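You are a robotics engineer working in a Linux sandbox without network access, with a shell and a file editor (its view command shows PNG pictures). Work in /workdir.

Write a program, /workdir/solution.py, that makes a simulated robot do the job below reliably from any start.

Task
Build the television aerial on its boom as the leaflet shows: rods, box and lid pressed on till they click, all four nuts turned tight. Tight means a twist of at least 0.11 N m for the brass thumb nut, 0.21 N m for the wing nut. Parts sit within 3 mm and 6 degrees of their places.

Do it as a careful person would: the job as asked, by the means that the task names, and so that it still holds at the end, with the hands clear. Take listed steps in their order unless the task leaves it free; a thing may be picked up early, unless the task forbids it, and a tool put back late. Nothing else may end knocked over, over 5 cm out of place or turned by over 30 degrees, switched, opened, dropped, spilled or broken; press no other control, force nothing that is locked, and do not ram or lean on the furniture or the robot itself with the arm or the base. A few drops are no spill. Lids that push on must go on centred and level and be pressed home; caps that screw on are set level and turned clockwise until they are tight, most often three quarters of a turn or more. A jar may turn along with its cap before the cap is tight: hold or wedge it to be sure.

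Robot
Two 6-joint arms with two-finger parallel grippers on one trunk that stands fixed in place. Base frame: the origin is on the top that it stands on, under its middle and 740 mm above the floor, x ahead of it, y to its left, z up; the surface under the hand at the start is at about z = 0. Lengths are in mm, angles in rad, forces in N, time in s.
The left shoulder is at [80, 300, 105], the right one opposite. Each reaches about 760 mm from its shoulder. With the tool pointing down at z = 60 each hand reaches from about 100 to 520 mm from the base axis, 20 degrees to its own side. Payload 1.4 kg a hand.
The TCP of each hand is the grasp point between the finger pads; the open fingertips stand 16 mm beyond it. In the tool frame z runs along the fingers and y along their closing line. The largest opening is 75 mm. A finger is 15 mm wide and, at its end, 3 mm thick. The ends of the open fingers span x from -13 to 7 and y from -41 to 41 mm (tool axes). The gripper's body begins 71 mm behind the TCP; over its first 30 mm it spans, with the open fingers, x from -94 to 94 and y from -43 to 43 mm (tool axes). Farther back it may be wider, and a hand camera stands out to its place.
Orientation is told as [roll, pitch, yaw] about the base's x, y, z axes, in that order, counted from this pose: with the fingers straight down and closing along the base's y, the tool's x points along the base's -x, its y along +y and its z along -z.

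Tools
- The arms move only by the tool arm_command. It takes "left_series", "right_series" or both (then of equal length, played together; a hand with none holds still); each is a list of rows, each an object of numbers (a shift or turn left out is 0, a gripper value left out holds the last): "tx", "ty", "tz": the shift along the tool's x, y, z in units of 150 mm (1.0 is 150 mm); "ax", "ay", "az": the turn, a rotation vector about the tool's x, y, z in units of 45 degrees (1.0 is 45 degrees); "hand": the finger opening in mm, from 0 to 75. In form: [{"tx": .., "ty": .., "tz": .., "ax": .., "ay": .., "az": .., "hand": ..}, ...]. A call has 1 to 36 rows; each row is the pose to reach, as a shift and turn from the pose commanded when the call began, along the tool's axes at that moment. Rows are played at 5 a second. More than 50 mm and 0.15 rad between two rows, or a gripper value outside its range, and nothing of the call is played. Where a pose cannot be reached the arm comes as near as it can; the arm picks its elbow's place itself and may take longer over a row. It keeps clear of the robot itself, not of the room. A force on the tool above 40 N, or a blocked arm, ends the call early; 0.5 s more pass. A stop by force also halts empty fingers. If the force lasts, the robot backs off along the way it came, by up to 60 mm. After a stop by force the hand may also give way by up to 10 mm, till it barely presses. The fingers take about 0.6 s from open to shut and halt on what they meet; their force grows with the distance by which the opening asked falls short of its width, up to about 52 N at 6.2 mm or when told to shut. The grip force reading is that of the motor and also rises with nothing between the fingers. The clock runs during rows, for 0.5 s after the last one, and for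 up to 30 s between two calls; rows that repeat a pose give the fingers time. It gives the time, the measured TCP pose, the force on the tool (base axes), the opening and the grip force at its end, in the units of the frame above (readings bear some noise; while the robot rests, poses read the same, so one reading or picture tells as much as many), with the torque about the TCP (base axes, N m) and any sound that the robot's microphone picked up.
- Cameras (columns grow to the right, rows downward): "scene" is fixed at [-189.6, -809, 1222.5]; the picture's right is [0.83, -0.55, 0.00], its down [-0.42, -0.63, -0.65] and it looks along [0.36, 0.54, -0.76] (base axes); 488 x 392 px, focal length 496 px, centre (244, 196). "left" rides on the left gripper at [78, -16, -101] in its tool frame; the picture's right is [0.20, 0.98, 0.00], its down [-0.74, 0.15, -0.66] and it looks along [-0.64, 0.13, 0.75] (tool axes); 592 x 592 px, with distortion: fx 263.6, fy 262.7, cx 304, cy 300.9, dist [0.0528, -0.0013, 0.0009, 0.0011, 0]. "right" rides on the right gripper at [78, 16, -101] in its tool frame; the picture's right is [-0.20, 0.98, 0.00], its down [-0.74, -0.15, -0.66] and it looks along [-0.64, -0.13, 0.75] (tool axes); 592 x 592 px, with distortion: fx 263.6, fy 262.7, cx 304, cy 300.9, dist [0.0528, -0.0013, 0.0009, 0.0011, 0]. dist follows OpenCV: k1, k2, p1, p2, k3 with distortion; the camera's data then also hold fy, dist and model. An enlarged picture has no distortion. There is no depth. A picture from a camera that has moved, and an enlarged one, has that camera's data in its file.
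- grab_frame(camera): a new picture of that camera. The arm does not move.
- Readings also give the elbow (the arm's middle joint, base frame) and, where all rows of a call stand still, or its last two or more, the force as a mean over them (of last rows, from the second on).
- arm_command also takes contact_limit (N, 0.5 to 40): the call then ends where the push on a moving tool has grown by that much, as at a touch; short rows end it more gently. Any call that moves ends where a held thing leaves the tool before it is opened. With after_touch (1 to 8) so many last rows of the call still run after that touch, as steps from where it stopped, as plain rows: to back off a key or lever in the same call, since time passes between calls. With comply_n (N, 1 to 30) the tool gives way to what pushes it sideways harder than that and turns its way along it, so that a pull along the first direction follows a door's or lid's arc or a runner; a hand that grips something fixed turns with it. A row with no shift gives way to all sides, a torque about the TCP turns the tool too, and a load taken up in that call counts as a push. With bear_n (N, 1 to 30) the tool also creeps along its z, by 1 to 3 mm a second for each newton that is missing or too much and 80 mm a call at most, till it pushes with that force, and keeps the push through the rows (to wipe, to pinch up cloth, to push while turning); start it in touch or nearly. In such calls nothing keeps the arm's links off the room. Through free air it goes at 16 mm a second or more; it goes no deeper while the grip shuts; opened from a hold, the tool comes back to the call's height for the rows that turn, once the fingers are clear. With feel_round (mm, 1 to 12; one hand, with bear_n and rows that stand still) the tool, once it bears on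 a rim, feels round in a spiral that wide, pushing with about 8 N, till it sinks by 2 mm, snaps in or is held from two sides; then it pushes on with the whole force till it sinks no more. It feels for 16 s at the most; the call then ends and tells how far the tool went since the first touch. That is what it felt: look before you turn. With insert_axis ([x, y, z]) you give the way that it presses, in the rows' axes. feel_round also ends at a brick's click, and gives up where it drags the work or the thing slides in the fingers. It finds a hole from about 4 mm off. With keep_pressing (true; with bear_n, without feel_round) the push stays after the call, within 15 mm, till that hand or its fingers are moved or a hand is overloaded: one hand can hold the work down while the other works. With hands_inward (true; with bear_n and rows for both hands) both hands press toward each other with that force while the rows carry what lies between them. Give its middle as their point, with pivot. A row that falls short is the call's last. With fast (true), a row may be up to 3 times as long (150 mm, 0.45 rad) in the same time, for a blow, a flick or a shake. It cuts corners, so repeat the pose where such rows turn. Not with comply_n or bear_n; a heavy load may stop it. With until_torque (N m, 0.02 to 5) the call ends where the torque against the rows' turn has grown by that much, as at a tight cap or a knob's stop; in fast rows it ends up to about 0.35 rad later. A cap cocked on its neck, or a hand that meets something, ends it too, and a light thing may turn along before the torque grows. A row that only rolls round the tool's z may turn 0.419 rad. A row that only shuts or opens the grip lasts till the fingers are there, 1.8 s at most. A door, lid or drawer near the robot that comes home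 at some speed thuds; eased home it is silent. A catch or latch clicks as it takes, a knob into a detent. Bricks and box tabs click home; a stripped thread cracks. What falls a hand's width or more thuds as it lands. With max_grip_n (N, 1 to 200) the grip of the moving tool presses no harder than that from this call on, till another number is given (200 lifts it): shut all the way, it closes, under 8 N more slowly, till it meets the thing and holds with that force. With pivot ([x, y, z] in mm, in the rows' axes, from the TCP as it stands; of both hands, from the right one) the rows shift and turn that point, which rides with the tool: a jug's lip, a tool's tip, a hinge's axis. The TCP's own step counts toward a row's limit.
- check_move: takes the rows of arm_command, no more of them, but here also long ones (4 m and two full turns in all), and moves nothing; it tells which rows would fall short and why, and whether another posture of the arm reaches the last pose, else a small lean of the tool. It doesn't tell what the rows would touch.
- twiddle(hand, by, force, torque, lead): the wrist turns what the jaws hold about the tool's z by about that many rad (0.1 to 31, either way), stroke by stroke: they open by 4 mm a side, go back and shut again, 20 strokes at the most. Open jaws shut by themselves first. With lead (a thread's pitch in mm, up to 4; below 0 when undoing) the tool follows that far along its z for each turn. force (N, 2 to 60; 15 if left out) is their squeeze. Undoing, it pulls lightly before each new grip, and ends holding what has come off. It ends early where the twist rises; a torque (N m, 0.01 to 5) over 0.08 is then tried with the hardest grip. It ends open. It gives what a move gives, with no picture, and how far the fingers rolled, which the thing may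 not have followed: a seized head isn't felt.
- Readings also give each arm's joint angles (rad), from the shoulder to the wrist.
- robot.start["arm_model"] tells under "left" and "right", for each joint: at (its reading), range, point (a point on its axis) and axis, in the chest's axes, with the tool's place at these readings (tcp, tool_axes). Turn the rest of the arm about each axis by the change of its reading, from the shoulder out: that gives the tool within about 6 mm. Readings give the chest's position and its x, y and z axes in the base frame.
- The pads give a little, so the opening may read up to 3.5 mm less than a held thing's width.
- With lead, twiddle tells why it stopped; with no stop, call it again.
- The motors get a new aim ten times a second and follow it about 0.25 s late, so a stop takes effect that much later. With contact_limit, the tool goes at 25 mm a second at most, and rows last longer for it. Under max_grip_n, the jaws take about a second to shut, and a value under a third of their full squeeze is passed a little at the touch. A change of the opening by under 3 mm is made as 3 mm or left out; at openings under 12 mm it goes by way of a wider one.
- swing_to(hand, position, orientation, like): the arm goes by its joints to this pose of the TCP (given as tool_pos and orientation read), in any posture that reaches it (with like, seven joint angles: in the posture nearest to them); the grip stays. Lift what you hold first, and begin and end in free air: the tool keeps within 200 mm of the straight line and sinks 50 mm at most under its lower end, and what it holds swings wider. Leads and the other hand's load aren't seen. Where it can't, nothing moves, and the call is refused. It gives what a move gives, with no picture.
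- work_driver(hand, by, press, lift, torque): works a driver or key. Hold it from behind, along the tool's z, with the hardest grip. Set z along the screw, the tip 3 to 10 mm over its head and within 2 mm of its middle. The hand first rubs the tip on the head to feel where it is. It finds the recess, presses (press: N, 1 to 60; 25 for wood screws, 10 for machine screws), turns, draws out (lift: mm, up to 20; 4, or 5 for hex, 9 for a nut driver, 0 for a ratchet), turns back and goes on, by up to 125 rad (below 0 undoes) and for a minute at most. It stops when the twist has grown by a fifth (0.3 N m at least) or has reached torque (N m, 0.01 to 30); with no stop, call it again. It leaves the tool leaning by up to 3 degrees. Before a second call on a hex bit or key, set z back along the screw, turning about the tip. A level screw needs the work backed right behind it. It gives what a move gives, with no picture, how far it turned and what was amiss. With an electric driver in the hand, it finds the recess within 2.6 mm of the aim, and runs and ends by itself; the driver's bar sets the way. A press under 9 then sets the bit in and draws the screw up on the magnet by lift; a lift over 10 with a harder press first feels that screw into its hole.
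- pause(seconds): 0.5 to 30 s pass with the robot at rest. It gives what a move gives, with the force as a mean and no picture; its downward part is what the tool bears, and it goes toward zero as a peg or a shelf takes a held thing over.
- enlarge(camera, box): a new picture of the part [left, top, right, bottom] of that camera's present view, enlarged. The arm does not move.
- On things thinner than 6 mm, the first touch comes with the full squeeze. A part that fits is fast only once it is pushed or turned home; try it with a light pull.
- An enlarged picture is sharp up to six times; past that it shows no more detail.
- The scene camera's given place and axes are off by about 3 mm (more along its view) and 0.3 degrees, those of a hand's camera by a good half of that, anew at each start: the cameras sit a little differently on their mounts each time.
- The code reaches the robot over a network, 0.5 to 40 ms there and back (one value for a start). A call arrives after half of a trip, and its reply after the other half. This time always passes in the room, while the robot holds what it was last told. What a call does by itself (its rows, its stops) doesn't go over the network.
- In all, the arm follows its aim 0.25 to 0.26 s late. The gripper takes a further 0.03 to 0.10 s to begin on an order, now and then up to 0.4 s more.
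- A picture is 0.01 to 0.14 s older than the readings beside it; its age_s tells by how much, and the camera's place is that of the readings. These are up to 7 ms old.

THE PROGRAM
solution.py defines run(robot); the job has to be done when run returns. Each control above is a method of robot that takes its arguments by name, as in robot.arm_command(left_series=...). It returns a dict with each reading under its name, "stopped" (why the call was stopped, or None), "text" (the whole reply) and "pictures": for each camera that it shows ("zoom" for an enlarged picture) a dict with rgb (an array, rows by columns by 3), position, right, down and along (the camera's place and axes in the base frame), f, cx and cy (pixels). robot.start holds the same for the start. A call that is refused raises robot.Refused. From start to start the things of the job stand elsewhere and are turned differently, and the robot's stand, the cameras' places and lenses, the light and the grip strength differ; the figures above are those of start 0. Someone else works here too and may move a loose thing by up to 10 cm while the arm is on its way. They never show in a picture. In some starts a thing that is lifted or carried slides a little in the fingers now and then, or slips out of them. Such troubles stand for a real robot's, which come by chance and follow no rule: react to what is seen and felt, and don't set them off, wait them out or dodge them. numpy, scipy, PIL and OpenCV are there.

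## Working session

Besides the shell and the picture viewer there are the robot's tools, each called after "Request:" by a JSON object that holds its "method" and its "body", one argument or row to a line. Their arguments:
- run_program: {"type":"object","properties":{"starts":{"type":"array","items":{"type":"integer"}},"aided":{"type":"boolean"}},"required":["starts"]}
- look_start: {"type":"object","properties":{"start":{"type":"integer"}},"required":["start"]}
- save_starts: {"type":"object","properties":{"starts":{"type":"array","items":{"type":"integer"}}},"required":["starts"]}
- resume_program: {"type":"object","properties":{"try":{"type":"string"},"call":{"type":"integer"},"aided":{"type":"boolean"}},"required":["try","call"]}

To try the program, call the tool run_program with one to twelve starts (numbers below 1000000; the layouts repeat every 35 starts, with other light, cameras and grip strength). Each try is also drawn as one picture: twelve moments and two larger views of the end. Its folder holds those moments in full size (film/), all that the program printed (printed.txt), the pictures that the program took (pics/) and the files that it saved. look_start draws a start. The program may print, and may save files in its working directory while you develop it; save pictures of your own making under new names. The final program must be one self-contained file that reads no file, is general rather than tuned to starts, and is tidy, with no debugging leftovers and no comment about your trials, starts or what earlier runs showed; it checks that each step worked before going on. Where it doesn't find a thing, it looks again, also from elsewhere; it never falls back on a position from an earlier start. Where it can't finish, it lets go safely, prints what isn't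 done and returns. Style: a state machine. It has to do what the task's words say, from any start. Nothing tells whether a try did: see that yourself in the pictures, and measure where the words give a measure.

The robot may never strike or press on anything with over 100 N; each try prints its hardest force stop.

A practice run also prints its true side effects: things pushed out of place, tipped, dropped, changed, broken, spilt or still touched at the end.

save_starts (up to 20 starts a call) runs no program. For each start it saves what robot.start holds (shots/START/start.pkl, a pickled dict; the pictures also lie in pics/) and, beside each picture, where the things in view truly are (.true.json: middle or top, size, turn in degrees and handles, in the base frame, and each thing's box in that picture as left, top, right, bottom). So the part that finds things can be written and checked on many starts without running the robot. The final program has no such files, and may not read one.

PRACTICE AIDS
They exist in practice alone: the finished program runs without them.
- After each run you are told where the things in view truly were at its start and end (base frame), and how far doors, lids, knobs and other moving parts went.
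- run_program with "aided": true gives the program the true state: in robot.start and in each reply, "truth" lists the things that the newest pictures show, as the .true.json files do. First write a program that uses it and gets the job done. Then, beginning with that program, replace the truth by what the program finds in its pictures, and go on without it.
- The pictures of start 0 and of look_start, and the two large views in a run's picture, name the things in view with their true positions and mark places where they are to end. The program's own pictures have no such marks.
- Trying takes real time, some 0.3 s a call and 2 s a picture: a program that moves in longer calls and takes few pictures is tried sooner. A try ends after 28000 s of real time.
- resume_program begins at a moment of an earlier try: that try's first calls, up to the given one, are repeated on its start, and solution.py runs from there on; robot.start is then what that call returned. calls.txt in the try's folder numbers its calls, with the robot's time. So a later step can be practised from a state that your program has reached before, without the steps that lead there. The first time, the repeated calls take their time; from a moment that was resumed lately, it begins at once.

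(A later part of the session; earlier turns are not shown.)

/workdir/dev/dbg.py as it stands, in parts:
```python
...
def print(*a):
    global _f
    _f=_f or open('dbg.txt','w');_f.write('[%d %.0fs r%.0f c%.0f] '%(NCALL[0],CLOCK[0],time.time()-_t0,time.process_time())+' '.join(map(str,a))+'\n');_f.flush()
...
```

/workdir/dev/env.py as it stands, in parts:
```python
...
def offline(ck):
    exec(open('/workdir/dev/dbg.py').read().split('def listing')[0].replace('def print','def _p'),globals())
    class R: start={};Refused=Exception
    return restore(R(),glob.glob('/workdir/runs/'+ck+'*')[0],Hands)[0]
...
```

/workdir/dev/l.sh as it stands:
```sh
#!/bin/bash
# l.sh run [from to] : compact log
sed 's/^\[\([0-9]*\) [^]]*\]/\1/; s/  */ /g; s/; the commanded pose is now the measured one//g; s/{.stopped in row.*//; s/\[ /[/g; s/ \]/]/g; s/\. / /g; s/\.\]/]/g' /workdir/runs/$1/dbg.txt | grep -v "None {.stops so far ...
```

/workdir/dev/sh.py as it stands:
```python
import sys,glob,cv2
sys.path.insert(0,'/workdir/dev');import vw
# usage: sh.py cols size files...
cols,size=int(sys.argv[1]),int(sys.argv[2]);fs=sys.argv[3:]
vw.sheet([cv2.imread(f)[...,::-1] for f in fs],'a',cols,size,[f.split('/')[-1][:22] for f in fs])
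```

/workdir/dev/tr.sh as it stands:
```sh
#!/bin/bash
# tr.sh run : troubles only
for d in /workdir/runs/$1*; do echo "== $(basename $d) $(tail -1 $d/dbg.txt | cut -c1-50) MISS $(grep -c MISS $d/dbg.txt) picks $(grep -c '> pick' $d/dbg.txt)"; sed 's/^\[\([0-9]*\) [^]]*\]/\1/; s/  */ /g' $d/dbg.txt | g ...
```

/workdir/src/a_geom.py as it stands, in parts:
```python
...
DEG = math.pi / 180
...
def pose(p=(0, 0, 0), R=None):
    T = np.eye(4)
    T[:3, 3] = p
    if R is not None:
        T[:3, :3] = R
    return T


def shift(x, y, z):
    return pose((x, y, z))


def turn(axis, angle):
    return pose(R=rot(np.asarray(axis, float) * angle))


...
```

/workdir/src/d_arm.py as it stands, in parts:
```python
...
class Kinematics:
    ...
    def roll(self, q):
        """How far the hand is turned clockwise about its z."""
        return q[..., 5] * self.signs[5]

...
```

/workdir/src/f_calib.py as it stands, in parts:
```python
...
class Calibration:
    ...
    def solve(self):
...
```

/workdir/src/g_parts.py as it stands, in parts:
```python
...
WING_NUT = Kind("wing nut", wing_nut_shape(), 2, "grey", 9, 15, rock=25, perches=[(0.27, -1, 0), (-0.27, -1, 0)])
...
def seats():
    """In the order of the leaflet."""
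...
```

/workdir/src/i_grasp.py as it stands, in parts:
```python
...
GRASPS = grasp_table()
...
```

Request:
{"method": "run_program", "body": {
  "starts": [20,21,22,23,24,25,26,27,28,29,30,31]
}}

```text
start 20: the program ran to its end; ended at 3319 s after 2041 calls; force stops 0; side effects: none; picture: runs/047_start20/film.png
truly, at the start (base frame, mm): folded dipole middle [207.0, -152.0, 11.0], turned 24.0 degrees; matching board middle [516.0, 67.0, 7.0], turned 65.0 degrees; mast clamp block middle [420.0, -27.0, 11.0], turned 35.0 degrees; mast clamp strap middle [505.0, -72.0, 8.0], turned 81.0 degrees; short aerial rod middle [330.0, -650.0, 8.0], turned -71.0 degrees; short aerial rod middle [116.0, -507.0, 8.0], turned 155.0 degrees; short aerial rod middle [251.0, -534.0, 8.0], turned -45.0 degrees; short aerial rod middle [203.0, -368.0, 8.0], turned 10.0 degrees; short aerial rod middle [384.0, -279.0, 8.0], turned 21.0 degrees; short aerial rod middle [501.0, -578.0, 8.0], turned 4.0 degrees; short aerial rod middle [587.0, -515.0, 8.0], turned -20.0 degrees; short aerial rod middle [431.0, -620.0, 8.0], turned -5.0 degrees; long reflector rod middle [496.0, 308.0, 8.0], turned 95.0 degrees; brass thumb nut middle [433.0, -184.0, 9.0], turned 172.0 degrees; brass thumb nut middle [272.0, -401.0, 9.0], turned 108.0 degrees; junction box lid middle [164.0, 26.0, 18.0], turned -149.0 degrees
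truly, at the end (base frame, mm): folded dipole middle [330.0, -71.0, 45.0], turned -91.0 degrees; mast clamp block middle [330.0, 56.0, 42.0], turned 90.0 degrees; mast clamp strap middle [329.0, 56.0, 61.0], turned 90.0 degrees; short aerial rod middle [330.0, -398.0, 34.0], turned 89.0 degrees; short aerial rod middle [330.0, -269.0, 34.0], turned -90.0 degrees; short aerial rod middle [330.0, -226.0, 34.0], turned 90.0 degrees; short aerial rod middle [330.0, -183.0, 34.0], turned 90.0 degrees; short aerial rod middle [330.0, -140.0, 34.0], turned 90.0 degrees; short aerial rod middle [330.0, -312.0, 34.0], turned 89.0 degrees; short aerial rod middle [330.0, -441.0, 34.0], turned 89.0 degrees; short aerial rod middle [330.0, -355.0, 34.0], turned 89.0 degrees; long reflector rod middle [330.0, -9.0, 34.0], turned -90.0 degrees; junction box base middle [330.0, -88.0, 39.0], turned -90.0 degrees; junction box lid middle [330.0, -88.0, 53.0], turned 90.0 degrees; white diffuser middle [205.0, 780.0, 24.0], turned -90.0 degrees; burnt light plate middle [255.0, 610.0, 7.0], turned -90.0 degrees
done 19 of 19; cpu 163

start 21: the program ran to its end; ended at 2994 s after 1665 calls; force stops 0; side effects: none; picture: runs/047_start21/film.png
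truly, at the start (base frame, mm): folded dipole middle [278.0, 314.0, 11.0], turned 88.0 degrees; matching board middle [555.0, 206.0, 7.0], turned 31.0 degrees; mast clamp block middle [225.0, 99.0, 11.0], turned -133.0 degrees; mast clamp strap middle [513.0, 272.0, 8.0], turned 6.0 degrees; short aerial rod middle [282.0, -514.0, 8.0], turned -129.0 degrees; short aerial rod middle [659.0, -404.0, 8.0], turned 49.0 degrees; short aerial rod middle [416.0, -186.0, 8.0], turned -21.0 degrees; short aerial rod middle [143.0, -221.0, 8.0], turned 6.0 degrees; short aerial rod middle [245.0, -368.0, 8.0], turned -14.0 degrees; short aerial rod middle [460.0, -524.0, 14.0], turned 2.0 degrees; short aerial rod middle [526.0, -459.0, 8.0], turned 169.0 degrees; short aerial rod middle [493.0, -327.0, 8.0], turned 102.0 degrees; long reflector rod middle [285.0, 442.0, 8.0], turned -129.0 degrees; junction box base middle [440.0, 105.0, 19.0], turned -179.0 degrees; brass thumb nut middle [575.0, 279.0, 9.0], turned 80.0 degrees; brass thumb nut middle [169.0, -65.0, 9.0], turned 103.0 degrees
truly, at the end (base frame, mm): folded dipole middle [329.0, 30.0, 45.0], turned -90.0 degrees; mast clamp block middle [330.0, 157.0, 42.0], turned 90.0 degrees; mast clamp strap middle [330.0, 157.0, 61.0], turned -90.0 degrees; short aerial rod middle [330.0, -212.0, 34.0], turned 89.0 degrees; short aerial rod middle [330.0, -341.0, 34.0], turned 90.0 degrees; short aerial rod middle [330.0, -40.0, 34.0], turned 90.0 degrees; short aerial rod middle [330.0, -83.0, 34.0], turned -90.0 degrees; short aerial rod middle [330.0, -169.0, 34.0], turned -90.0 degrees; short aerial rod middle [330.0, -298.0, 34.0], turned 90.0 degrees; short aerial rod middle [330.0, -255.0, 34.0], turned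 -90.0 degrees; short aerial rod middle [330.0, -126.0, 34.0], turned -90.0 degrees; long reflector rod middle [330.0, 91.0, 34.0], turned 90.0 degrees; junction box lid middle [330.0, 12.0, 53.0], turned -90.0 degrees; yellow plug-in module middle [287.0, -672.0, 32.0], turned -90.0 degrees; tuner module middle [287.0, -758.0, 31.0], turned -90.0 degrees; white plug-in module middle [347.0, -672.0, 32.0], turned -90.0 degrees
done 19 of 19; cpu 146

start 22: the program ran to its end; ended at 3372 s after 1961 calls; force stops 0; side effects: none; picture: runs/047_start22/film.png
truly, at the start (base frame, mm): folded dipole middle [461.0, 62.0, 11.0], turned -86.0 degrees; matching board middle [207.0, -181.0, 7.0], turned 83.0 degrees; mast clamp block middle [421.0, -118.0, 11.0], turned -2.0 degrees; mast clamp strap middle [521.0, -91.0, 8.0], turned 153.0 degrees; short aerial rod middle [57.0, -563.0, 8.0], turned 123.0 degrees; short aerial rod middle [317.0, -589.0, 8.0], turned -1.0 degrees; short aerial rod middle [703.0, -595.0, 8.0], turned 161.0 degrees; short aerial rod middle [157.0, -408.0, 8.0], turned -75.0 degrees; short aerial rod middle [504.0, -600.0, 14.0], turned 23.0 degrees; short aerial rod middle [467.0, -306.0, 8.0], turned -174.0 degrees; short aerial rod middle [406.0, -264.0, 8.0], turned 5.0 degrees; short aerial rod middle [271.0, -313.0, 8.0], turned 11.0 degrees; long reflector rod middle [513.0, 276.0, 8.0], turned 157.0 degrees; junction box base middle [271.0, -66.0, 19.0], turned 13.0 degrees; brass thumb nut middle [542.0, -231.0, 9.0], turned -92.0 degrees; brass thumb nut middle [145.0, -166.0, 9.0], turned -124.0 degrees
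truly, at the end (base frame, mm): folded dipole middle [329.0, -71.0, 45.0], turned -90.0 degrees; mast clamp block middle [330.0, 56.0, 42.0], turned 90.0 degrees; mast clamp strap middle [329.0, 56.0, 61.0], turned -90.0 degrees; short aerial rod middle [330.0, -398.0, 34.0], turned -90.0 degrees; short aerial rod middle [330.0, -312.0, 34.0], turned 89.0 degrees; short aerial rod middle [330.0, -441.0, 34.0], turned -90.0 degrees; short aerial rod middle [330.0, -269.0, 34.0], turned 89.0 degrees; short aerial rod middle [330.0, -355.0, 34.0], turned 90.0 degrees; short aerial rod middle [330.0, -226.0, 34.0], turned -90.0 degrees; short aerial rod middle [330.0, -140.0, 34.0], turned 89.0 degrees; short aerial rod middle [330.0, -183.0, 34.0], turned -90.0 degrees; long reflector rod middle [330.0, -9.0, 34.0], turned 90.0 degrees; junction box base middle [330.0, -88.0, 39.0], turned -90.0 degrees; junction box lid middle [330.0, -88.0, 53.0], turned -90.0 degrees; yellow plug-in module middle [287.0, -772.0, 32.0], turned -90.0 degrees; white plug-in module middle [347.0, -772.0, 32.0], turned -90.0 degrees
done 19 of 19; cpu 183

start 23: the program ran to its end; ended at 3493 s after 2016 calls; force stops 0; side effects: none; picture: runs/047_start23/film.png
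truly, at the start (base frame, mm): folded dipole middle [428.0, 458.0, 11.0], turned 7.0 degrees; matching board middle [332.0, 495.0, 7.0], turned 152.0 degrees; mast clamp block middle [425.0, 717.0, 11.0], turned -89.0 degrees; mast clamp strap middle [500.0, 604.0, 8.0], turned -2.0 degrees; short aerial rod middle [126.0, -56.0, 8.0], turned 151.0 degrees; short aerial rod middle [106.0, -167.0, 8.0], turned 92.0 degrees; short aerial rod middle [44.0, 169.0, 8.0], turned -69.0 degrees; short aerial rod middle [515.0, -175.0, 8.0], turned -178.0 degrees; short aerial rod middle [297.0, -121.0, 8.0], turned -81.0 degrees; short aerial rod middle [413.0, 55.0, 8.0], turned -12.0 degrees; short aerial rod middle [568.0, -60.0, 8.0], turned -85.0 degrees; short aerial rod middle [403.0, 267.0, 8.0], turned -93.0 degrees; long reflector rod middle [167.0, 656.0, 8.0], turned 14.0 degrees; brass thumb nut middle [168.0, 261.0, 9.0], turned 155.0 degrees; junction box lid middle [615.0, 567.0, 18.0], turned -130.0 degrees; wing nut middle [317.0, 197.0, 5.0], turned -82.0 degrees
truly, at the end (base frame, mm): folded dipole middle [280.0, 380.0, 45.0], turned -91.0 degrees; mast clamp block middle [279.0, 506.0, 42.0], turned -90.0 degrees; mast clamp strap middle [279.0, 507.0, 61.0], turned 90.0 degrees; short aerial rod middle [280.0, 224.0, 34.0], turned 90.0 degrees; short aerial rod middle [280.0, 138.0, 34.0], turned 90.0 degrees; short aerial rod middle [280.0, 9.0, 34.0], turned -90.0 degrees; short aerial rod middle [280.0, 95.0, 34.0], turned 90.0 degrees; short aerial rod middle [280.0, 181.0, 34.0], turned 90.0 degrees; short aerial rod middle [280.0, 267.0, 34.0], turned -89.0 degrees; short aerial rod middle [280.0, 52.0, 34.0], turned 90.0 degrees;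 short aerial rod middle [280.0, 310.0, 34.0], turned -89.0 degrees; long reflector rod middle [280.0, 441.0, 34.0], turned 90.0 degrees; junction box base middle [280.0, 362.0, 39.0], turned -90.0 degrees; junction box lid middle [280.0, 362.0, 53.0], turned 90.0 degrees; tuner module middle [237.0, -408.0, 31.0], turned -90.0 degrees; red plug-in module middle [297.0, -408.0, 32.0], turned -90.0 degrees
done 19 of 19; cpu 227

start 24: the program ran to its end; ended at 3234 s after 1994 calls; force stops 0; side effects: none; picture: runs/047_start24/film.png
truly, at the start (base frame, mm): folded dipole middle [261.0, 405.0, 14.0], turned 89.0 degrees; matching board middle [157.0, 120.0, 7.0], turned 135.0 degrees; mast clamp block middle [454.0, 327.0, 11.0], turned -100.0 degrees; mast clamp strap middle [687.0, 500.0, 8.0], turned 95.0 degrees; short aerial rod middle [304.0, -346.0, 8.0], turned 31.0 degrees; short aerial rod middle [173.0, -147.0, 8.0], turned -72.0 degrees; short aerial rod middle [450.0, -44.0, 8.0], turned -119.0 degrees; short aerial rod middle [414.0, -383.0, 8.0], turned -5.0 degrees; short aerial rod middle [461.0, -320.0, 14.0], turned 2.0 degrees; short aerial rod middle [632.0, -383.0, 8.0], turned -67.0 degrees; short aerial rod middle [478.0, -172.0, 8.0], turned -99.0 degrees; short aerial rod middle [631.0, -234.0, 8.0], turned -25.0 degrees; long reflector rod middle [441.0, 556.0, 8.0], turned 48.0 degrees; junction box base middle [575.0, 333.0, 19.0], turned 49.0 degrees; brass thumb nut middle [416.0, 115.0, 9.0], turned 46.0 degrees; junction box lid middle [237.0, 31.0, 18.0], turned 53.0 degrees
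truly, at the end (base frame, mm): folded dipole middle [330.0, 180.0, 45.0], turned -90.0 degrees; mast clamp block middle [329.0, 306.0, 42.0], turned -90.0 degrees; mast clamp strap middle [329.0, 306.0, 61.0], turned 90.0 degrees; short aerial rod middle [330.0, -19.0, 34.0], turned -90.0 degrees; short aerial rod middle [330.0, 67.0, 34.0], turned -90.0 degrees; short aerial rod middle [330.0, 110.0, 34.0], turned -89.0 degrees; short aerial rod middle [330.0, -105.0, 34.0], turned 90.0 degrees; short aerial rod middle [330.0, -62.0, 34.0], turned -90.0 degrees; short aerial rod middle [330.0, -191.0, 34.0], turned 90.0 degrees; short aerial rod middle [330.0, 24.0, 34.0], turned -90.0 degrees; short aerial rod middle [330.0, -148.0, 34.0], turned 90.0 degrees; long reflector rod middle [330.0, 241.0, 34.0], turned -89.0 degrees; junction box base middle [330.0, 162.0, 39.0], turned 90.0 degrees; junction box lid middle [330.0, 162.0, 53.0], turned 90.0 degrees; tuner module middle [287.0, -608.0, 31.0], turned -90.0 degrees; red plug-in module middle [347.0, -608.0, 32.0], turned -90.0 degrees
done 19 of 19; cpu 183

start 25: the program ran to its end; ended at 3045 s after 1762 calls; force stops 0; side effects: none; picture: runs/047_start25/film.png
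truly, at the start (base frame, mm): folded dipole middle [355.0, 368.0, 20.0], turned -90.0 degrees; matching board middle [503.0, 336.0, 7.0], turned 138.0 degrees; mast clamp block middle [179.0, 199.0, 11.0], turned -143.0 degrees; mast clamp strap middle [524.0, 525.0, 8.0], turned 94.0 degrees; short aerial rod middle [252.0, -440.0, 8.0], turned -146.0 degrees; short aerial rod middle [217.0, -311.0, 8.0], turned -165.0 degrees; short aerial rod middle [192.0, -132.0, 8.0], turned 174.0 degrees; short aerial rod middle [458.0, -255.0, 8.0], turned -94.0 degrees; short aerial rod middle [418.0, -111.0, 8.0], turned -175.0 degrees; short aerial rod middle [283.0, -241.0, 8.0], turned 1.0 degrees; short aerial rod middle [484.0, -403.0, 8.0], turned 51.0 degrees; short aerial rod middle [491.0, -28.0, 8.0], turned -2.0 degrees; long reflector rod middle [391.0, 441.0, 14.0], turned -84.0 degrees; junction box base middle [408.0, 531.0, 19.0], turned -55.0 degrees; brass thumb nut middle [414.0, 22.0, 9.0], turned 114.0 degrees; brass thumb nut middle [448.0, 154.0, 9.0], turned 14.0 degrees
truly, at the end (base frame, mm): folded dipole middle [330.0, 130.0, 45.0], turned -90.0 degrees; mast clamp block middle [330.0, 257.0, 42.0], turned 90.0 degrees; mast clamp strap middle [330.0, 257.0, 61.0], turned -90.0 degrees; short aerial rod middle [330.0, -241.0, 34.0], turned -90.0 degrees; short aerial rod middle [330.0, -155.0, 34.0], turned 89.0 degrees; short aerial rod middle [330.0, -26.0, 34.0], turned -91.0 degrees; short aerial rod middle [330.0, -112.0, 34.0], turned -90.0 degrees; short aerial rod middle [330.0, 17.0, 34.0], turned 90.0 degrees; short aerial rod middle [330.0, -69.0, 34.0], turned -90.0 degrees; short aerial rod middle [330.0, -198.0, 34.0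], turned -91.0 degrees; short aerial rod middle [330.0, 60.0, 34.0], turned -89.0 degrees; long reflector rod middle [330.0, 191.0, 34.0], turned -90.0 degrees; junction box base middle [330.0, 112.0, 39.0], turned -90.0 degrees; junction box lid middle [330.0, 112.0, 53.0], turned -90.0 degrees; wing nut middle [330.0, 283.0, 68.0], turned -11.0 degrees; wing nut middle [330.0, 231.0, 68.0], turned 157.0 degrees
done 19 of 19; cpu 155

start 26: the program ran to its end; ended at 2989 s after 1678 calls; force stops 0; side effects: none; picture: runs/047_start26/film.png
truly, at the start (base frame, mm): folded dipole middle [111.0, 16.0, 11.0], turned -5.0 degrees; matching board middle [425.0, 193.0, 7.0], turned 100.0 degrees; mast clamp block middle [546.0, 238.0, 11.0], turned 67.0 degrees; mast clamp strap middle [585.0, 356.0, 8.0], turned -130.0 degrees; short aerial rod middle [380.0, -330.0, 8.0], turned 173.0 degrees; short aerial rod middle [227.0, -450.0, 8.0], turned -49.0 degrees; short aerial rod middle [202.0, -205.0, 8.0], turned 9.0 degrees; short aerial rod middle [372.0, -484.0, 8.0], turned -22.0 degrees; short aerial rod middle [463.0, -108.0, 8.0], turned 167.0 degrees; short aerial rod middle [646.0, -388.0, 8.0], turned 23.0 degrees; short aerial rod middle [547.0, -204.0, 14.0], turned 7.0 degrees; short aerial rod middle [538.0, -415.0, 8.0], turned 161.0 degrees; long reflector rod middle [450.0, 486.0, 8.0], turned -96.0 degrees; junction box base middle [635.0, 272.0, 19.0], turned -104.0 degrees; brass thumb nut middle [146.0, 165.0, 9.0], turned -81.0 degrees; junction box lid middle [478.0, 105.0, 18.0], turned -146.0 degrees
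truly, at the end (base frame, mm): folded dipole middle [329.0, 80.0, 45.0], turned -90.0 degrees; mast clamp block middle [330.0, 206.0, 42.0], turned -90.0 degrees; mast clamp strap middle [330.0, 207.0, 61.0], turned 90.0 degrees; short aerial rod middle [330.0, -119.0, 34.0], turned -90.0 degrees; short aerial rod middle [330.0, -162.0, 34.0], turned 90.0 degrees; short aerial rod middle [330.0, -33.0, 34.0], turned -90.0 degrees; short aerial rod middle [330.0, -205.0, 34.0], turned 89.0 degrees; short aerial rod middle [330.0, 10.0, 34.0], turned -89.0 degrees; short aerial rod middle [330.0, -291.0, 34.0], turned 89.0 degrees; short aerial rod middle [330.0, -76.0, 34.0], turned 90.0 degrees; short aerial rod middle [330.0, -248.0, 34.0], turned -90.0 degrees; long reflector rod middle [330.0, 141.0, 34.0], turned 89.0 degrees; junction box lid middle [330.0, 62.0, 53.0], turned -90.0 degrees; yellow plug-in module middle [287.0, -622.0, 32.0], turned -90.0 degrees; tuner module middle [287.0, -708.0, 31.0], turned -90.0 degrees; white plug-in module middle [347.0, -622.0, 32.0], turned -90.0 degrees
done 19 of 19; cpu 175

start 27: the program ran to its end; ended at 3192 s after 1782 calls; force stops 0; side effects: none; picture: runs/047_start27/film.png
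truly, at the start (base frame, mm): folded dipole middle [432.0, 565.0, 15.0], turned -74.0 degrees; matching board middle [179.0, 419.0, 7.0], turned -125.0 degrees; mast clamp block middle [550.0, 744.0, 11.0], turned -20.0 degrees; mast clamp strap middle [657.0, 571.0, 8.0], turned -20.0 degrees; short aerial rod middle [167.0, -164.0, 8.0], turned 121.0 degrees; short aerial rod middle [450.0, -260.0, 8.0], turned -113.0 degrees; short aerial rod middle [490.0, -46.0, 8.0], turned 8.0 degrees; short aerial rod middle [75.0, 92.0, 8.0], turned -178.0 degrees; short aerial rod middle [674.0, -84.0, 8.0], turned 71.0 degrees; short aerial rod middle [351.0, -130.0, 8.0], turned 68.0 degrees; short aerial rod middle [187.0, 205.0, 8.0], turned 49.0 degrees; short aerial rod middle [466.0, 114.0, 8.0], turned 2.0 degrees; long reflector rod middle [314.0, 752.0, 8.0], turned 131.0 degrees; junction box base middle [674.0, 492.0, 19.0], turned 68.0 degrees; brass thumb nut middle [279.0, 505.0, 9.0], turned 167.0 degrees; brass thumb nut middle [234.0, 10.0, 9.0], turned -103.0 degrees
truly, at the end (base frame, mm): folded dipole middle [330.0, 330.0, 45.0], turned -91.0 degrees; mast clamp block middle [330.0, 457.0, 42.0], turned 90.0 degrees; mast clamp strap middle [330.0, 457.0, 61.0], turned 90.0 degrees; short aerial rod middle [330.0, 45.0, 34.0], turned 89.0 degrees; short aerial rod middle [330.0, 2.0, 34.0], turned 90.0 degrees; short aerial rod middle [330.0, 131.0, 34.0], turned 90.0 degrees; short aerial rod middle [330.0, 174.0, 34.0], turned 90.0 degrees; short aerial rod middle [330.0, -41.0, 34.0], turned 90.0 degrees; short aerial rod middle [330.0, 88.0, 34.0], turned 90.0 degrees; short aerial rod middle [330.0, 260.0, 34.0], turned 91.0 degrees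; short aerial rod middle [330.0, 217.0, 34.0], turned -90.0 degrees; long reflector rod middle [330.0, 391.0, 34.0], turned -89.0 degrees; junction box lid middle [330.0, 312.0, 53.0], turned 90.0 degrees; tuner module middle [287.0, -458.0, 31.0], turned -90.0 degrees; white plug-in module middle [347.0, -372.0, 32.0], turned -90.0 degrees
done 19 of 19; cpu 162

start 28: the program crashed; ended at 1201 s after 754 calls; force stops 0; side effects: none; picture: runs/047_start28/film.png
truly, at the start (base frame, mm): folded dipole middle [223.0, -94.0, 11.0], turned -167.0 degrees; matching board middle [511.0, -345.0, 7.0], turned -70.0 degrees; mast clamp block middle [501.0, -94.0, 11.0], turned 86.0 degrees; mast clamp strap middle [499.0, 209.0, 8.0], turned -122.0 degrees; short aerial rod middle [192.0, -599.0, 8.0], turned -98.0 degrees; short aerial rod middle [124.0, -479.0, 8.0], turned 87.0 degrees; short aerial rod middle [486.0, -437.0, 8.0], turned -110.0 degrees; short aerial rod middle [393.0, -553.0, 8.0], turned 131.0 degrees; short aerial rod middle [534.0, -629.0, 8.0], turned -148.0 degrees; short aerial rod middle [299.0, -567.0, 8.0], turned -172.0 degrees; short aerial rod middle [215.0, -355.0, 8.0], turned 151.0 degrees; short aerial rod middle [495.0, -240.0, 8.0], turned 166.0 degrees; long reflector rod middle [335.0, 288.0, 8.0], turned 37.0 degrees; junction box base middle [485.0, 5.0, 19.0], turned 58.0 degrees; brass thumb nut middle [386.0, -232.0, 9.0], turned -70.0 degrees; brass thumb nut middle [446.0, -97.0, 9.0], turned -102.0 degrees
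truly, at the end (base frame, mm): folded dipole middle [223.0, -94.0, 11.0], turned -167.0 degrees; matching board middle [511.0, -345.0, 7.0], turned -70.0 degrees; mast clamp block middle [330.0, 57.0, 42.0], turned 91.0 degrees; mast clamp strap middle [330.0, 56.0, 61.0], turned 90.0 degrees; short aerial rod middle [192.0, -599.0, 8.0], turned -98.0 degrees; short aerial rod middle [124.0, -479.0, 8.0], turned 87.0 degrees; short aerial rod middle [486.0, -437.0, 8.0], turned -110.0 degrees; short aerial rod middle [393.0, -553.0, 8.0], turned 131.0 degrees; short aerial rod middle [534.0, -629.0, 8.0], turned -148.0 degrees; short aerial rod middle [299.0, -567.0, 8.0], turned -172.0 degrees; short aerial rod middle [215.0, -355.0, 8.0], turned 151.0 degrees; short aerial rod middle [495.0, -240.0, 8.0], turned 166.0 degrees; long reflector rod middle [335.0, 288.0, 8.0], turned 37.0 degrees; junction box base middle [485.0, 5.0, 19.0], turned 58.0 degrees; junction box lid middle [583.0, 264.0, 18.0], turned 167.0 degrees; wing nut middle [330.0, 83.0, 68.0], turned 132.0 degrees
Traceback (most recent call last):
  File "solution.py", line 3091, in run
    job.run(state)
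    ~~~~~~~^^^^^^^
  File "solution.py", line 2675, in run
    state = state()
  File "solution.py", line 3047, in g
    r=f(self)
  File "solution.py", line 2835, in screw
    winder.run_down()
    ~~~~~~~~~~~~~~~^^
  File "solution.py", line 2653, in run_down
    self.regrip(GRIP, self.thread.behind / 2)
    ~~~~~~~~~~~^^^^^^^^^^^^^^^^^^^^^^^^^^^^^^
  File "solution.py", line 2970, in g
    r=f(self,*a,**k);after(self,r,*a,**k);return r
  File "solution.py", line 2600, in regrip
    back = backs[(margin > 0) & (arm.roll(q) > FIRST_ROLL - 0.2) & (np.abs(arm.roll(q) - rolls) < 1)].max()
ValueError: zero-size array to reduction operation maximum which has no identity

start 29: the program ran to its end; ended at 3113 s after 1901 calls; force stops 0; side effects: none; picture: runs/047_start29/film.png
truly, at the start (base frame, mm): folded dipole middle [355.0, 468.0, 20.0], turned -90.0 degrees; matching board middle [436.0, 97.0, 7.0], turned 72.0 degrees; mast clamp block middle [643.0, 431.0, 11.0], turned -142.0 degrees; mast clamp strap middle [562.0, 549.0, 8.0], turned -95.0 degrees; short aerial rod middle [186.0, -242.0, 8.0], turned -150.0 degrees; short aerial rod middle [115.0, 29.0, 8.0], turned 6.0 degrees; short aerial rod middle [408.0, -318.0, 8.0], turned 13.0 degrees; short aerial rod middle [305.0, -255.0, 8.0], turned 4.0 degrees; short aerial rod middle [503.0, -16.0, 8.0], turned 179.0 degrees; short aerial rod middle [619.0, -264.0, 8.0], turned 25.0 degrees; short aerial rod middle [432.0, -4.0, 8.0], turned -173.0 degrees; short aerial rod middle [494.0, -164.0, 8.0], turned -111.0 degrees; junction box base middle [215.0, 109.0, 19.0], turned -133.0 degrees; brass thumb nut middle [384.0, 318.0, 9.0], turned -14.0 degrees; brass thumb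 nut middle [441.0, 212.0, 9.0], turned 50.0 degrees; junction box lid middle [488.0, 347.0, 18.0], turned 102.0 degrees
truly, at the end (base frame, mm): folded dipole middle [329.0, 231.0, 45.0], turned -90.0 degrees; mast clamp block middle [330.0, 357.0, 42.0], turned 90.0 degrees; mast clamp strap middle [330.0, 358.0, 61.0], turned -90.0 degrees; short aerial rod middle [330.0, -55.0, 34.0], turned -90.0 degrees; short aerial rod middle [330.0, 74.0, 34.0], turned 91.0 degrees; short aerial rod middle [330.0, -98.0, 34.0], turned 89.0 degrees; short aerial rod middle [330.0, 31.0, 34.0], turned 90.0 degrees; short aerial rod middle [330.0, 117.0, 34.0], turned -89.0 degrees; short aerial rod middle [330.0, -141.0, 34.0], turned 91.0 degrees; short aerial rod middle [330.0, 160.0, 34.0], turned -89.0 degrees; short aerial rod middle [330.0, -12.0, 34.0], turned 89.0 degrees; long reflector rod middle [330.0, 291.0, 34.0], turned 90.0 degrees; junction box lid middle [330.0, 212.0, 53.0], turned 90.0 degrees; wing nut middle [330.0, 331.0, 68.0], turned -2.0 degrees; green plug-in module middle [407.0, -558.0, 32.0], turned -90.0 degrees; burnt light plate middle [255.0, 910.0, 7.0], turned -90.0 degrees
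done 19 of 19; cpu 176

start 30: the program ran to its end; ended at 3093 s after 1833 calls; force stops 0; side effects: none; picture: runs/047_start30/film.png
truly, at the start (base frame, mm): folded dipole middle [355.0, 668.0, 20.0], turned -90.0 degrees; matching board middle [513.0, 624.0, 7.0], turned -79.0 degrees; mast clamp block middle [569.0, 739.0, 11.0], turned 69.0 degrees; mast clamp strap middle [430.0, 453.0, 8.0], turned -47.0 degrees; short aerial rod middle [239.0, 109.0, 8.0], turned -7.0 degrees; short aerial rod middle [128.0, -44.0, 8.0], turned 71.0 degrees; short aerial rod middle [119.0, 120.0, 8.0], turned 38.0 degrees; short aerial rod middle [307.0, -88.0, 8.0], turned 154.0 degrees; short aerial rod middle [418.0, -57.0, 8.0], turned -169.0 degrees; short aerial rod middle [503.0, -133.0, 8.0], turned 160.0 degrees; short aerial rod middle [644.0, 33.0, 8.0], turned -130.0 degrees; short aerial rod middle [466.0, 63.0, 8.0], turned 94.0 degrees; long reflector rod middle [320.0, 856.0, 8.0], turned 51.0 degrees; junction box base middle [120.0, 463.0, 19.0], turned 126.0 degrees; brass thumb nut middle [500.0, 118.0, 9.0], turned -36.0 degrees; brass thumb nut middle [458.0, 229.0, 9.0], turned 99.0 degrees
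truly, at the end (base frame, mm): folded dipole middle [330.0, 430.0, 45.0], turned -91.0 degrees; mast clamp block middle [330.0, 556.0, 42.0], turned 90.0 degrees; mast clamp strap middle [329.0, 557.0, 61.0], turned 90.0 degrees; short aerial rod middle [330.0, 360.0, 34.0], turned 90.0 degrees; short aerial rod middle [330.0, 145.0, 34.0], turned 90.0 degrees; short aerial rod middle [330.0, 274.0, 34.0], turned -90.0 degrees; short aerial rod middle [330.0, 188.0, 34.0], turned 90.0 degrees; short aerial rod middle [330.0, 231.0, 34.0], turned 90.0 degrees; short aerial rod middle [330.0, 102.0, 34.0], turned 90.0 degrees; short aerial rod middle [330.0, 59.0, 34.0], turned 90.0 degrees; short aerial rod middle [330.0, 317.0, 34.0], turned 90.0 degrees; long reflector rod middle [330.0, 491.0, 34.0], turned 90.0 degrees; junction box lid middle [330.0, 412.0, 53.0], turned 90.0 degrees; tuner module middle [287.0, -358.0, 31.0], turned -90.0 degrees
done 19 of 19; cpu 157

start 31: the program ran to its end; ended at 975 s after 854 calls; force stops 0; side effects: none; picture: runs/047_start31/film.png
truly, at the start (base frame, mm): folded dipole middle [355.0, 668.0, 20.0], turned -90.0 degrees; matching board middle [261.0, 579.0, 7.0], turned 145.0 degrees; mast clamp block middle [460.0, 602.0, 11.0], turned -167.0 degrees; mast clamp strap middle [388.0, 576.0, 8.0], turned -100.0 degrees; short aerial rod middle [333.0, -76.0, 14.0], turned 17.0 degrees; short aerial rod middle [404.0, -55.0, 8.0], turned 6.0 degrees; short aerial rod middle [116.0, -113.0, 8.0], turned 7.0 degrees; short aerial rod middle [111.0, 119.0, 8.0], turned -162.0 degrees; short aerial rod middle [499.0, -115.0, 8.0], turned 4.0 degrees; short aerial rod middle [609.0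, -112.0, 8.0], turned -144.0 degrees; short aerial rod middle [536.0, 43.0, 8.0], turned -104.0 degrees; short aerial rod middle [381.0, 95.0, 8.0], turned 174.0 degrees; long reflector rod middle [371.0, 782.0, 8.0], turned -59.0 degrees; junction box base middle [487.0, 421.0, 19.0], turned -30.0 degrees; brass thumb nut middle [442.0, 307.0, 9.0], turned 163.0 degrees; junction box lid middle [240.0, 438.0, 18.0], turned -20.0 degrees
truly, at the end (base frame, mm): folded dipole middle [355.0, 668.0, 20.0], turned -90.0 degrees; matching board middle [261.0, 579.0, 7.0], turned 145.0 degrees; mast clamp block middle [460.0, 602.0, 11.0], turned -167.0 degrees; mast clamp strap middle [388.0, 576.0, 8.0], turned -100.0 degrees; short aerial rod middle [333.0, -76.0, 14.0], turned 17.0 degrees; short aerial rod middle [404.0, -55.0, 8.0], turned 6.0 degrees; short aerial rod middle [116.0, -113.0, 8.0], turned 7.0 degrees; short aerial rod middle [499.0, -115.0, 8.0], turned 4.0 degrees; short aerial rod middle [609.0, -112.0, 8.0], turned -144.0 degrees; short aerial rod middle [536.0, 43.0, 8.0], turned -104.0 degrees; short aerial rod middle [381.0, 95.0, 8.0], turned 174.0 degrees; long reflector rod middle [371.0, 782.0, 8.0], turned -59.0 degrees; junction box base middle [487.0, 421.0, 19.0], turned -30.0 degrees; brass thumb nut middle [517.0, 182.0, 9.0], turned -108.0 degrees; junction box lid middle [240.0, 438.0, 18.0], turned -20.0 degrees
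done 0 of 19; cpu 107
```

```bash
cd /workdir; cp -r src src_bak6; dev/tr.sh 047 12
```

```text
== 047_start20 [2041 3319s r4814 c163] The aerial is built. MISS 0 picks 40
1340 pick: fingers did not shut on reflector|
== 047_start21 [1665 2994s r4430 c146] The aerial is built. MISS 0 picks 38

== 047_start22 [1961 3372s r4652 c183] The aerial is built. MISS 0 picks 40
1523 pick: fingers met something at rod|1539 pick: fingers did not shut on rod|x2 1857 approach: there is no clear way|
== 047_start23 [2016 3493s r4691 c227] The aerial is built. MISS 0 picks 49
1370 approach: there is no clear way|x2 1383 pick: fingers met something at rod|1555 approach: there is no clear way|1576 pick: rod does not show in hand|1587 approach: there is no clear way|
== 047_start24 [1994 3234s r4490 c183] The aerial is built. MISS 1 picks 38

== 047_start25 [1762 3045s r4509 c155] The aerial is built. MISS 1 picks 39
621 screw: fingers did not shut on wing nut|
== 047_start26 [1678 2989s r4332 c175] The aerial is built. MISS 0 picks 41

== 047_start27 [1782 3192s r4646 c162] The aerial is built. MISS 0 picks 42
315 ! arm_command  held thing left tool|315 put_down: left arm was stopped on its way:  held thing left tool|
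== 047_start28  MISS 0 picks 11
217 pick: strap is no longer under hand|559 ! arm_command  held thing left tool|559 put_down: right arm was stopped on its way:  held thing left tool|x2 591 pick: fingers did not shut on wing nut|754 Traceback (most recent call last):|
== 047_start29 [1901 3113s r4461 c176] The aerial is built. MISS 1 picks 37

== 047_start30 [1833 3093s r4446 c157] The aerial is built. MISS 0 picks 39
451 pick: fingers did not shut on wing nut|1485 put_down: rod does not show in hand|
== 047_start31 [854 975s r1050 c107] Not done: clamp block, strap MISS 0 picks 0
x11 81 calibrate: left camera does not find boom|
```

```bash
cd /workdir; W=170 dev/l.sh 047_start28 640 760 | tail -32; echo; W=150 dev/l.sh 047_start31 0 400 | head -50
```

```text
687 held wing nut True [0.93, 0.93] G [-0.3 0 -0.6 0.3 -0.3 0.4] gap 28.9
687 > put_down wing nut
687 dest ([150.0, -160.0, 2.0], 24)
691 notice -unknown thing[235 -59 8]
694 true 
694 > choose wing nut
694 chain wing nut [148 -157 9] tilt 0 cost 1.64 right w 30 z [0 0 -1] M
694 > approach wing nut
697 refind wing nut 0.83 moved [3.6 -4.45 0.4 -0.2 -0.86 0.37] vs rest [0.4 -0.2 -0.86]
697 hold.follow [3.6 -4.45 0.4 -0.2 -0.86 0.37] floor 0.3 score 0.87
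697 notice +unknown thing[227 -319 8] 0.00
697 > pick wing nut
699 hold.follow [-1.01 0.42 1.1 0.04 1.06 -0.41] floor 1.5 score 0.76
700 settled [0.2 -0.23 -0.65] -> [0.2 -0.23 -0.65 -0.12 0.13 0.04] calls 0 F [0 1 -1.1]
703 held wing nut True [0.88, 0.88] G [-0.1 -0.1 0.7 -0.2 0.2 -0.2] gap 28.9
703 > fit wing nut
708 look 0.9 [-0.1 -0.1 0.7 -0.2 0.2 -0.2] guide 0.76 [1 -1.3 0.3] off [-0.2 0.4 33.6 -0.4 -0.6 0.7] 
710 look 0.89 [-0.1 -0.1 0.7 -0.1 0.2 -0.2] guide 0.65 [-0.8 -1.2 0.3] off [1.5 -0.5 21.4 -0 -0 -0.1] 
714 look 0.89 [-0.1 -0.1 0.7 -0.1 0.2 -0.2] guide 0.66 [-1.1 -0.8 0.3] off [0.3 0.3 20.9 0.3 0.4 -0.2] 
716 look 0.89 [-0.1 -0.1 0.7 -0.1 0.3 -0.2] guide 0.64 [-1 -0.6 0.2] off [0.1 0 14.1 -0.4 1 -0.2] 
718 look 0.85 [-0 0 0.7 0.4 0.4 -0.4] guide 0.66 [0.1 -1.4 0.2] off [-0.3 0.5 5.2 -0.2 0.3 -0.2] 
718 > screw wing nut
719 wind 1.17 None z 62.2 roll -0.65 M 0.03 F [3.3 4.1 4.5]
726 settled [2.2 -2.49 -2.53] -> [-0.23 0.87 -0.5 0.96 0.74 -0.33] calls 4 F [1.7 0.3 0.7]
727 regrip (30.0, 0.065) 0.88 [0.19 -0.88 -0.5 -1.01 -0.65 3.4] z 62.6 gap 28.9 None
730 settled [1.46 0.96 -0.47] -> [1.46 0.96 -0.47 0.06 -0.15 0.31] calls 0 F [-2.3 -3.6 -0.9]
731 regrip (30.0, 0.065) 0.89 [-1.51 -0.9 -0.06 -0.09 0.19 4.03] z 62.3 gap 29.2 None
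744 settled [-0.76 -1.33 -1.92] -> [0.34 -0.37 -1.87 -0 -0.24 -0.05] calls 10 F [2.6 4.1 0.7]
745 regrip (30.0, 0.065) 0.89 [-0.56 0.1 -1.84 -0.02 0.28 3.67] z 62.5 gap 28.9 None
752 settled [1.07 2.77 0.93] -> [0.76 0.44 1.29 0.17 -0.58 -0.05] calls 4 F [-2.5 -2.7 -1.4]
753 regrip (30.0, 0.065) 0.89 [-0.78 -0.4 1.29 -0.12 0.59 3.67] z 62.6 gap 29.2 None
754 Traceback (most recent call last):

0 > set_up 
7 boom [394 -522 0] leaflet [561.57 309.79 0]
7 > calibrate 
81 calibrate: the left camera does not find the boom
81 > calibrate 
158 calibrate: the left camera does not find the boom
158 > calibrate 
235 calibrate: the left camera does not find the boom
235 > calibrate 
312 calibrate: the left camera does not find the boom
312 > calibrate 
389 calibrate: the left camera does not find the boom
389 > calibrate 
```

```bash
cd /workdir; export OMP_NUM_THREADS=1 OPENBLAS_NUM_THREADS=1; cat > dev/t96.py <<'E'
from env import *
cell=offline('047_start28/ck0703');S=seats()
g=[g for g in GRASPS[WING_NUT] if g.mounts][0]
for arm in cell.arms:
  print(arm.side,arm.errors[:6]/DEG)
  for s in S[2:4]:
    T=np.array([s.pose(cell.boom)@shift(0,0,5)@turn(Z,a*DEG)@g.pose for a in range(0,360,15)]);q,m=arm.solve(T);o=np.argsort(arm.roll(q))
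    print(s.pose(cell.boom)[:3,3].round(),' '.join('%.1f:%.2f'%(arm.roll(q[i]),m[i]) for i in o if abs(arm.roll(q[i]))<2.1))
    print('   q3',q[o,3].round(2)[4:-4])
E
python dev/t96.py; grep -E "wind|tighten" runs/047_start28/dbg.txt | cut -d']' -f2- | cut -c1-60 | head -14; grep -n "def find_boom" -B22 -A32 src/f_calib.py | sed -n 1,75p
```

```text
left [-0.34  0.1   0.14  1.11 -0.44 -0.99]
[330.  83.  57.] -1.9:0.17 -1.6:0.34 -1.4:0.33 -1.1:0.32 -0.9:0.30 -0.6:0.29 -0.4:0.28 -0.2:0.28 0.1:0.28 0.3:0.28 0.5:0.29 0.8:0.30 1.0:0.31 1.3:0.33 1.5:0.34 1.8:0.27 2.1:-0.01
   q3 [1.18 1.19 1.2  1.22 1.23 1.25 1.25 1.26 1.26 1.26 1.25 1.24 1.22 1.21 1.19 1.18]
[330.  31.  57.] -2.0:0.05 -1.7:0.31 -1.5:0.29 -1.2:0.27 -1.0:0.25 -0.7:0.23 -0.5:0.21 -0.3:0.20 -0.0:0.20 0.2:0.20 0.4:0.21 0.7:0.23 0.9:0.24 1.2:0.27 1.4:0.29 1.7:0.31 2.0:0.09
   q3 [1.23 1.25 1.27 1.29 1.31 1.33 1.34 1.34 1.34 1.33 1.31 1.29 1.27 1.25 1.23 1.21]
right [ 0.03  0.32 -0.34 -0.97 -0.18 -1.95]
[330.  83.  57.] -2.1:-0.02 -1.8:0.02 -1.5:-0.04 -1.3:-0.15 -1.0:-0.26 -0.8:-0.25 -0.5:-0.28 -0.3:-0.33 -0.1:-0.36 0.2:-0.35 0.4:-0.32 0.7:-0.26 0.9:-0.25 1.2:-0.26 1.4:-0.12 1.7:-0.02 1.9:0.04
   q3 [1.51 1.58 1.69 1.79 1.79 1.78 1.78 1.78 1.78 1.78 1.78 1.79 1.8  1.65 1.56 1.5 ]
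[330.  31.  57.] -1.9:0.18 -1.6:0.15 -1.3:0.11 -1.1:0.07 -0.8:0.03 -0.6:-0.02 -0.4:-0.05 -0.1:-0.08 0.1:-0.08 0.4:-0.06 0.6:-0.03 0.8:0.01 1.1:0.06 1.3:0.10 1.6:0.14 1.9:0.17
   q3 [1.36 1.39 1.43 1.47 1.51 1.55 1.59 1.61 1.62 1.6  1.56 1.52 1.48 1.44 1.4  1.37]
   wind 3.90 None z 62.3 roll 1.86 M 0.02 F [-1.   2.5  2.4]
   wind 3.25 None z 61.3 roll 1.88 M -0.01 F [-0.6  1.4  1.3
   wind 3.12 None z 60.3 roll 1.87 M 0.0 F [-1.4  1.4  0.9]
   wind 3.12 None z 60.3 roll 1.82 M 0.03 F [-1.1  2.2  1.2]
   wind 3.25 None z 59.6 roll 1.92 M 0.0 F [-0.6 -0.1  2.4]
   wind 3.12 None z 59.3 roll 1.89 M 0.05 F [ 0.  -0.7  3.2]
   wind 3.12 None z 58.8 roll 1.85 M 0.02 F [-1.1  0.2  2.6]
   wind 3.12 None z 58.3 roll 1.83 M -0.04 F [-0.3  0.8  3.1
   wind 3.25 None z 57.4 roll 1.94 M 0.0 F [ 0.  -0.6  2.1]
   wind 3.12 None z 57.1 roll 1.91 M 0.02 F [0.3 0.1 2.7]
   wind 3.12 None z 56.8 roll 1.85 M 0.02 F [-1.7  2.2  0.8]
   wind 3.25 stopped in row 25 (left hand): the torque grew 
   tighten 0.40 [0.14, 0.13, 0.18, 0.19, 0.22, 0.27, 0.27, 0
   wind 1.17 None z 62.2 roll -0.65 M 0.03 F [3.3 4.1 4.5]
29-    corner = np.clip((uv.min(0) + uv.max(0) - size) / 2, 0, lens.size - size)
30-    return View(robot.enlarge(camera="scene", box=[int(v) for v in (*corner, *(corner + size))])["pictures"]["zoom"])
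31-
32-
33-def boom_stripe(views, xs, ys):
34-    """Where the views show a bright grey stripe as long as the boom, beside the cradle's dark flank.
35-
36-    Bare table counts against a place, and what is hidden by an arm does not count."""
37-    x, y = np.meshgrid(xs, ys, indexing="ij")
38-    stripe = bare = np.zeros(x.shape)
39-    for view in views:
40-        spots = [view.project(np.stack([x + dx, y, 0 * x + z], -1))
41-                 for dx, z in ((-38, 0), (-17, 7), (0, BOOM_TOP), (18, BOOM_TOP))]
42-        near, flank, top, beyond = (view.read(uv) for uv in spots)
43-        signs = [(top - flank)[..., 0] / 2, (near - flank)[..., 0], (top - beyond)[..., 0], (near - top)[..., 2]]
44-        stripe = np.maximum(stripe, np.clip(np.min(signs, axis=0) / 0.08, 0, 1) * view.inside(spots[2]))
45-        bare = np.maximum(bare, (np.minimum(top, flank)[..., 2] > 0.15) * view.inside(spots[2]))
46-    share = cv2.blur(stripe - 0.5 * bare * (1 - stripe), (int(555 / (ys[1] - ys[0])) | 1, 3), borderType=cv2.BORDER_CONSTANT)
47-    i, j = np.unravel_index(np.argmax(share), share.shape)
48-    return xs[i], ys[j], share[i, j]
49-
50-
51:def find_boom(robot):
52-    """The boom's rough pose from the scene camera, and the share of its length that shows there."""
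53-    views = [View(robot.start["pictures"]["scene"]), scene_view(robot)]
54-    x, y, _ = boom_stripe(views, np.arange(150, 520, 2.0), np.arange(-900, 900, 4.0))
55-    views[1] = scene_view(robot, slab((x - 60, x + 60), (y - 450, y + 450), 0))
56-    x, y, share = boom_stripe(views, x + np.arange(-20, 20, 1.5), y + np.arange(-550, 550, 2.0))
57-    return shift(x, y, 0), share
58-
59-
60-def level(T):
61-    """The pose on the table that is nearest to T."""
62-    return pose((*T[:2, 3], 0), rot(Z * math.atan2(T[1, 0], T[0, 0])))
63-
64-
65-def mount_camera(arm):
66-    """Find where the camera sits on the hand, from the way that it sees the open fingers."""
67-    arm.grip(75)
68-    shape = fingers(round(arm.opening, 1))
69-    view = arm.look(carry(arm.pose, shape.points[shape.points[:, 2] > -20]), 1.25)
70-    view.pose = CAMERA[arm.side]
71-    found = max((fit(shape, start, [view], trust(2, 0.17), spreads=(3, 2, 1.5, 1, 0.6, 0.3, 0.2), expected=np.eye(4))
72-                 for start in [np.eye(4)] + slide(shape, [np.eye(4)], view, 7)), key=lambda f: f.score)
73-    if found.score > 0.6:
74-        arm.mount = inv(found.pose) @ CAMERA[arm.side]
75-    return found.score > 0.6
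76-
77-
78-class Calibration:
79-    """Least squares over both arms' errors and the boom's place on the table."""
80-
81-    def __init__(self, arms, boom):
82-        self.arms, self.boom, self.sightings = arms, boom, []
83-        self.mean = np.r_[ERROR_MEAN, ERROR_MEAN, boom[:2, 3], math.atan2(boom[1, 0], boom[0, 0])]
```

```bash
cd /workdir; ls runs/047_start31/pics | head -5; python dev/sh.py 2 750 runs/047_start31/pics/000_scene.png $(ls runs/047_start31/pics/*scene.png | sed -n 2p)
```

```text
000_left.json
000_left.png
000_right.json
000_right.png
000_scene.json
```

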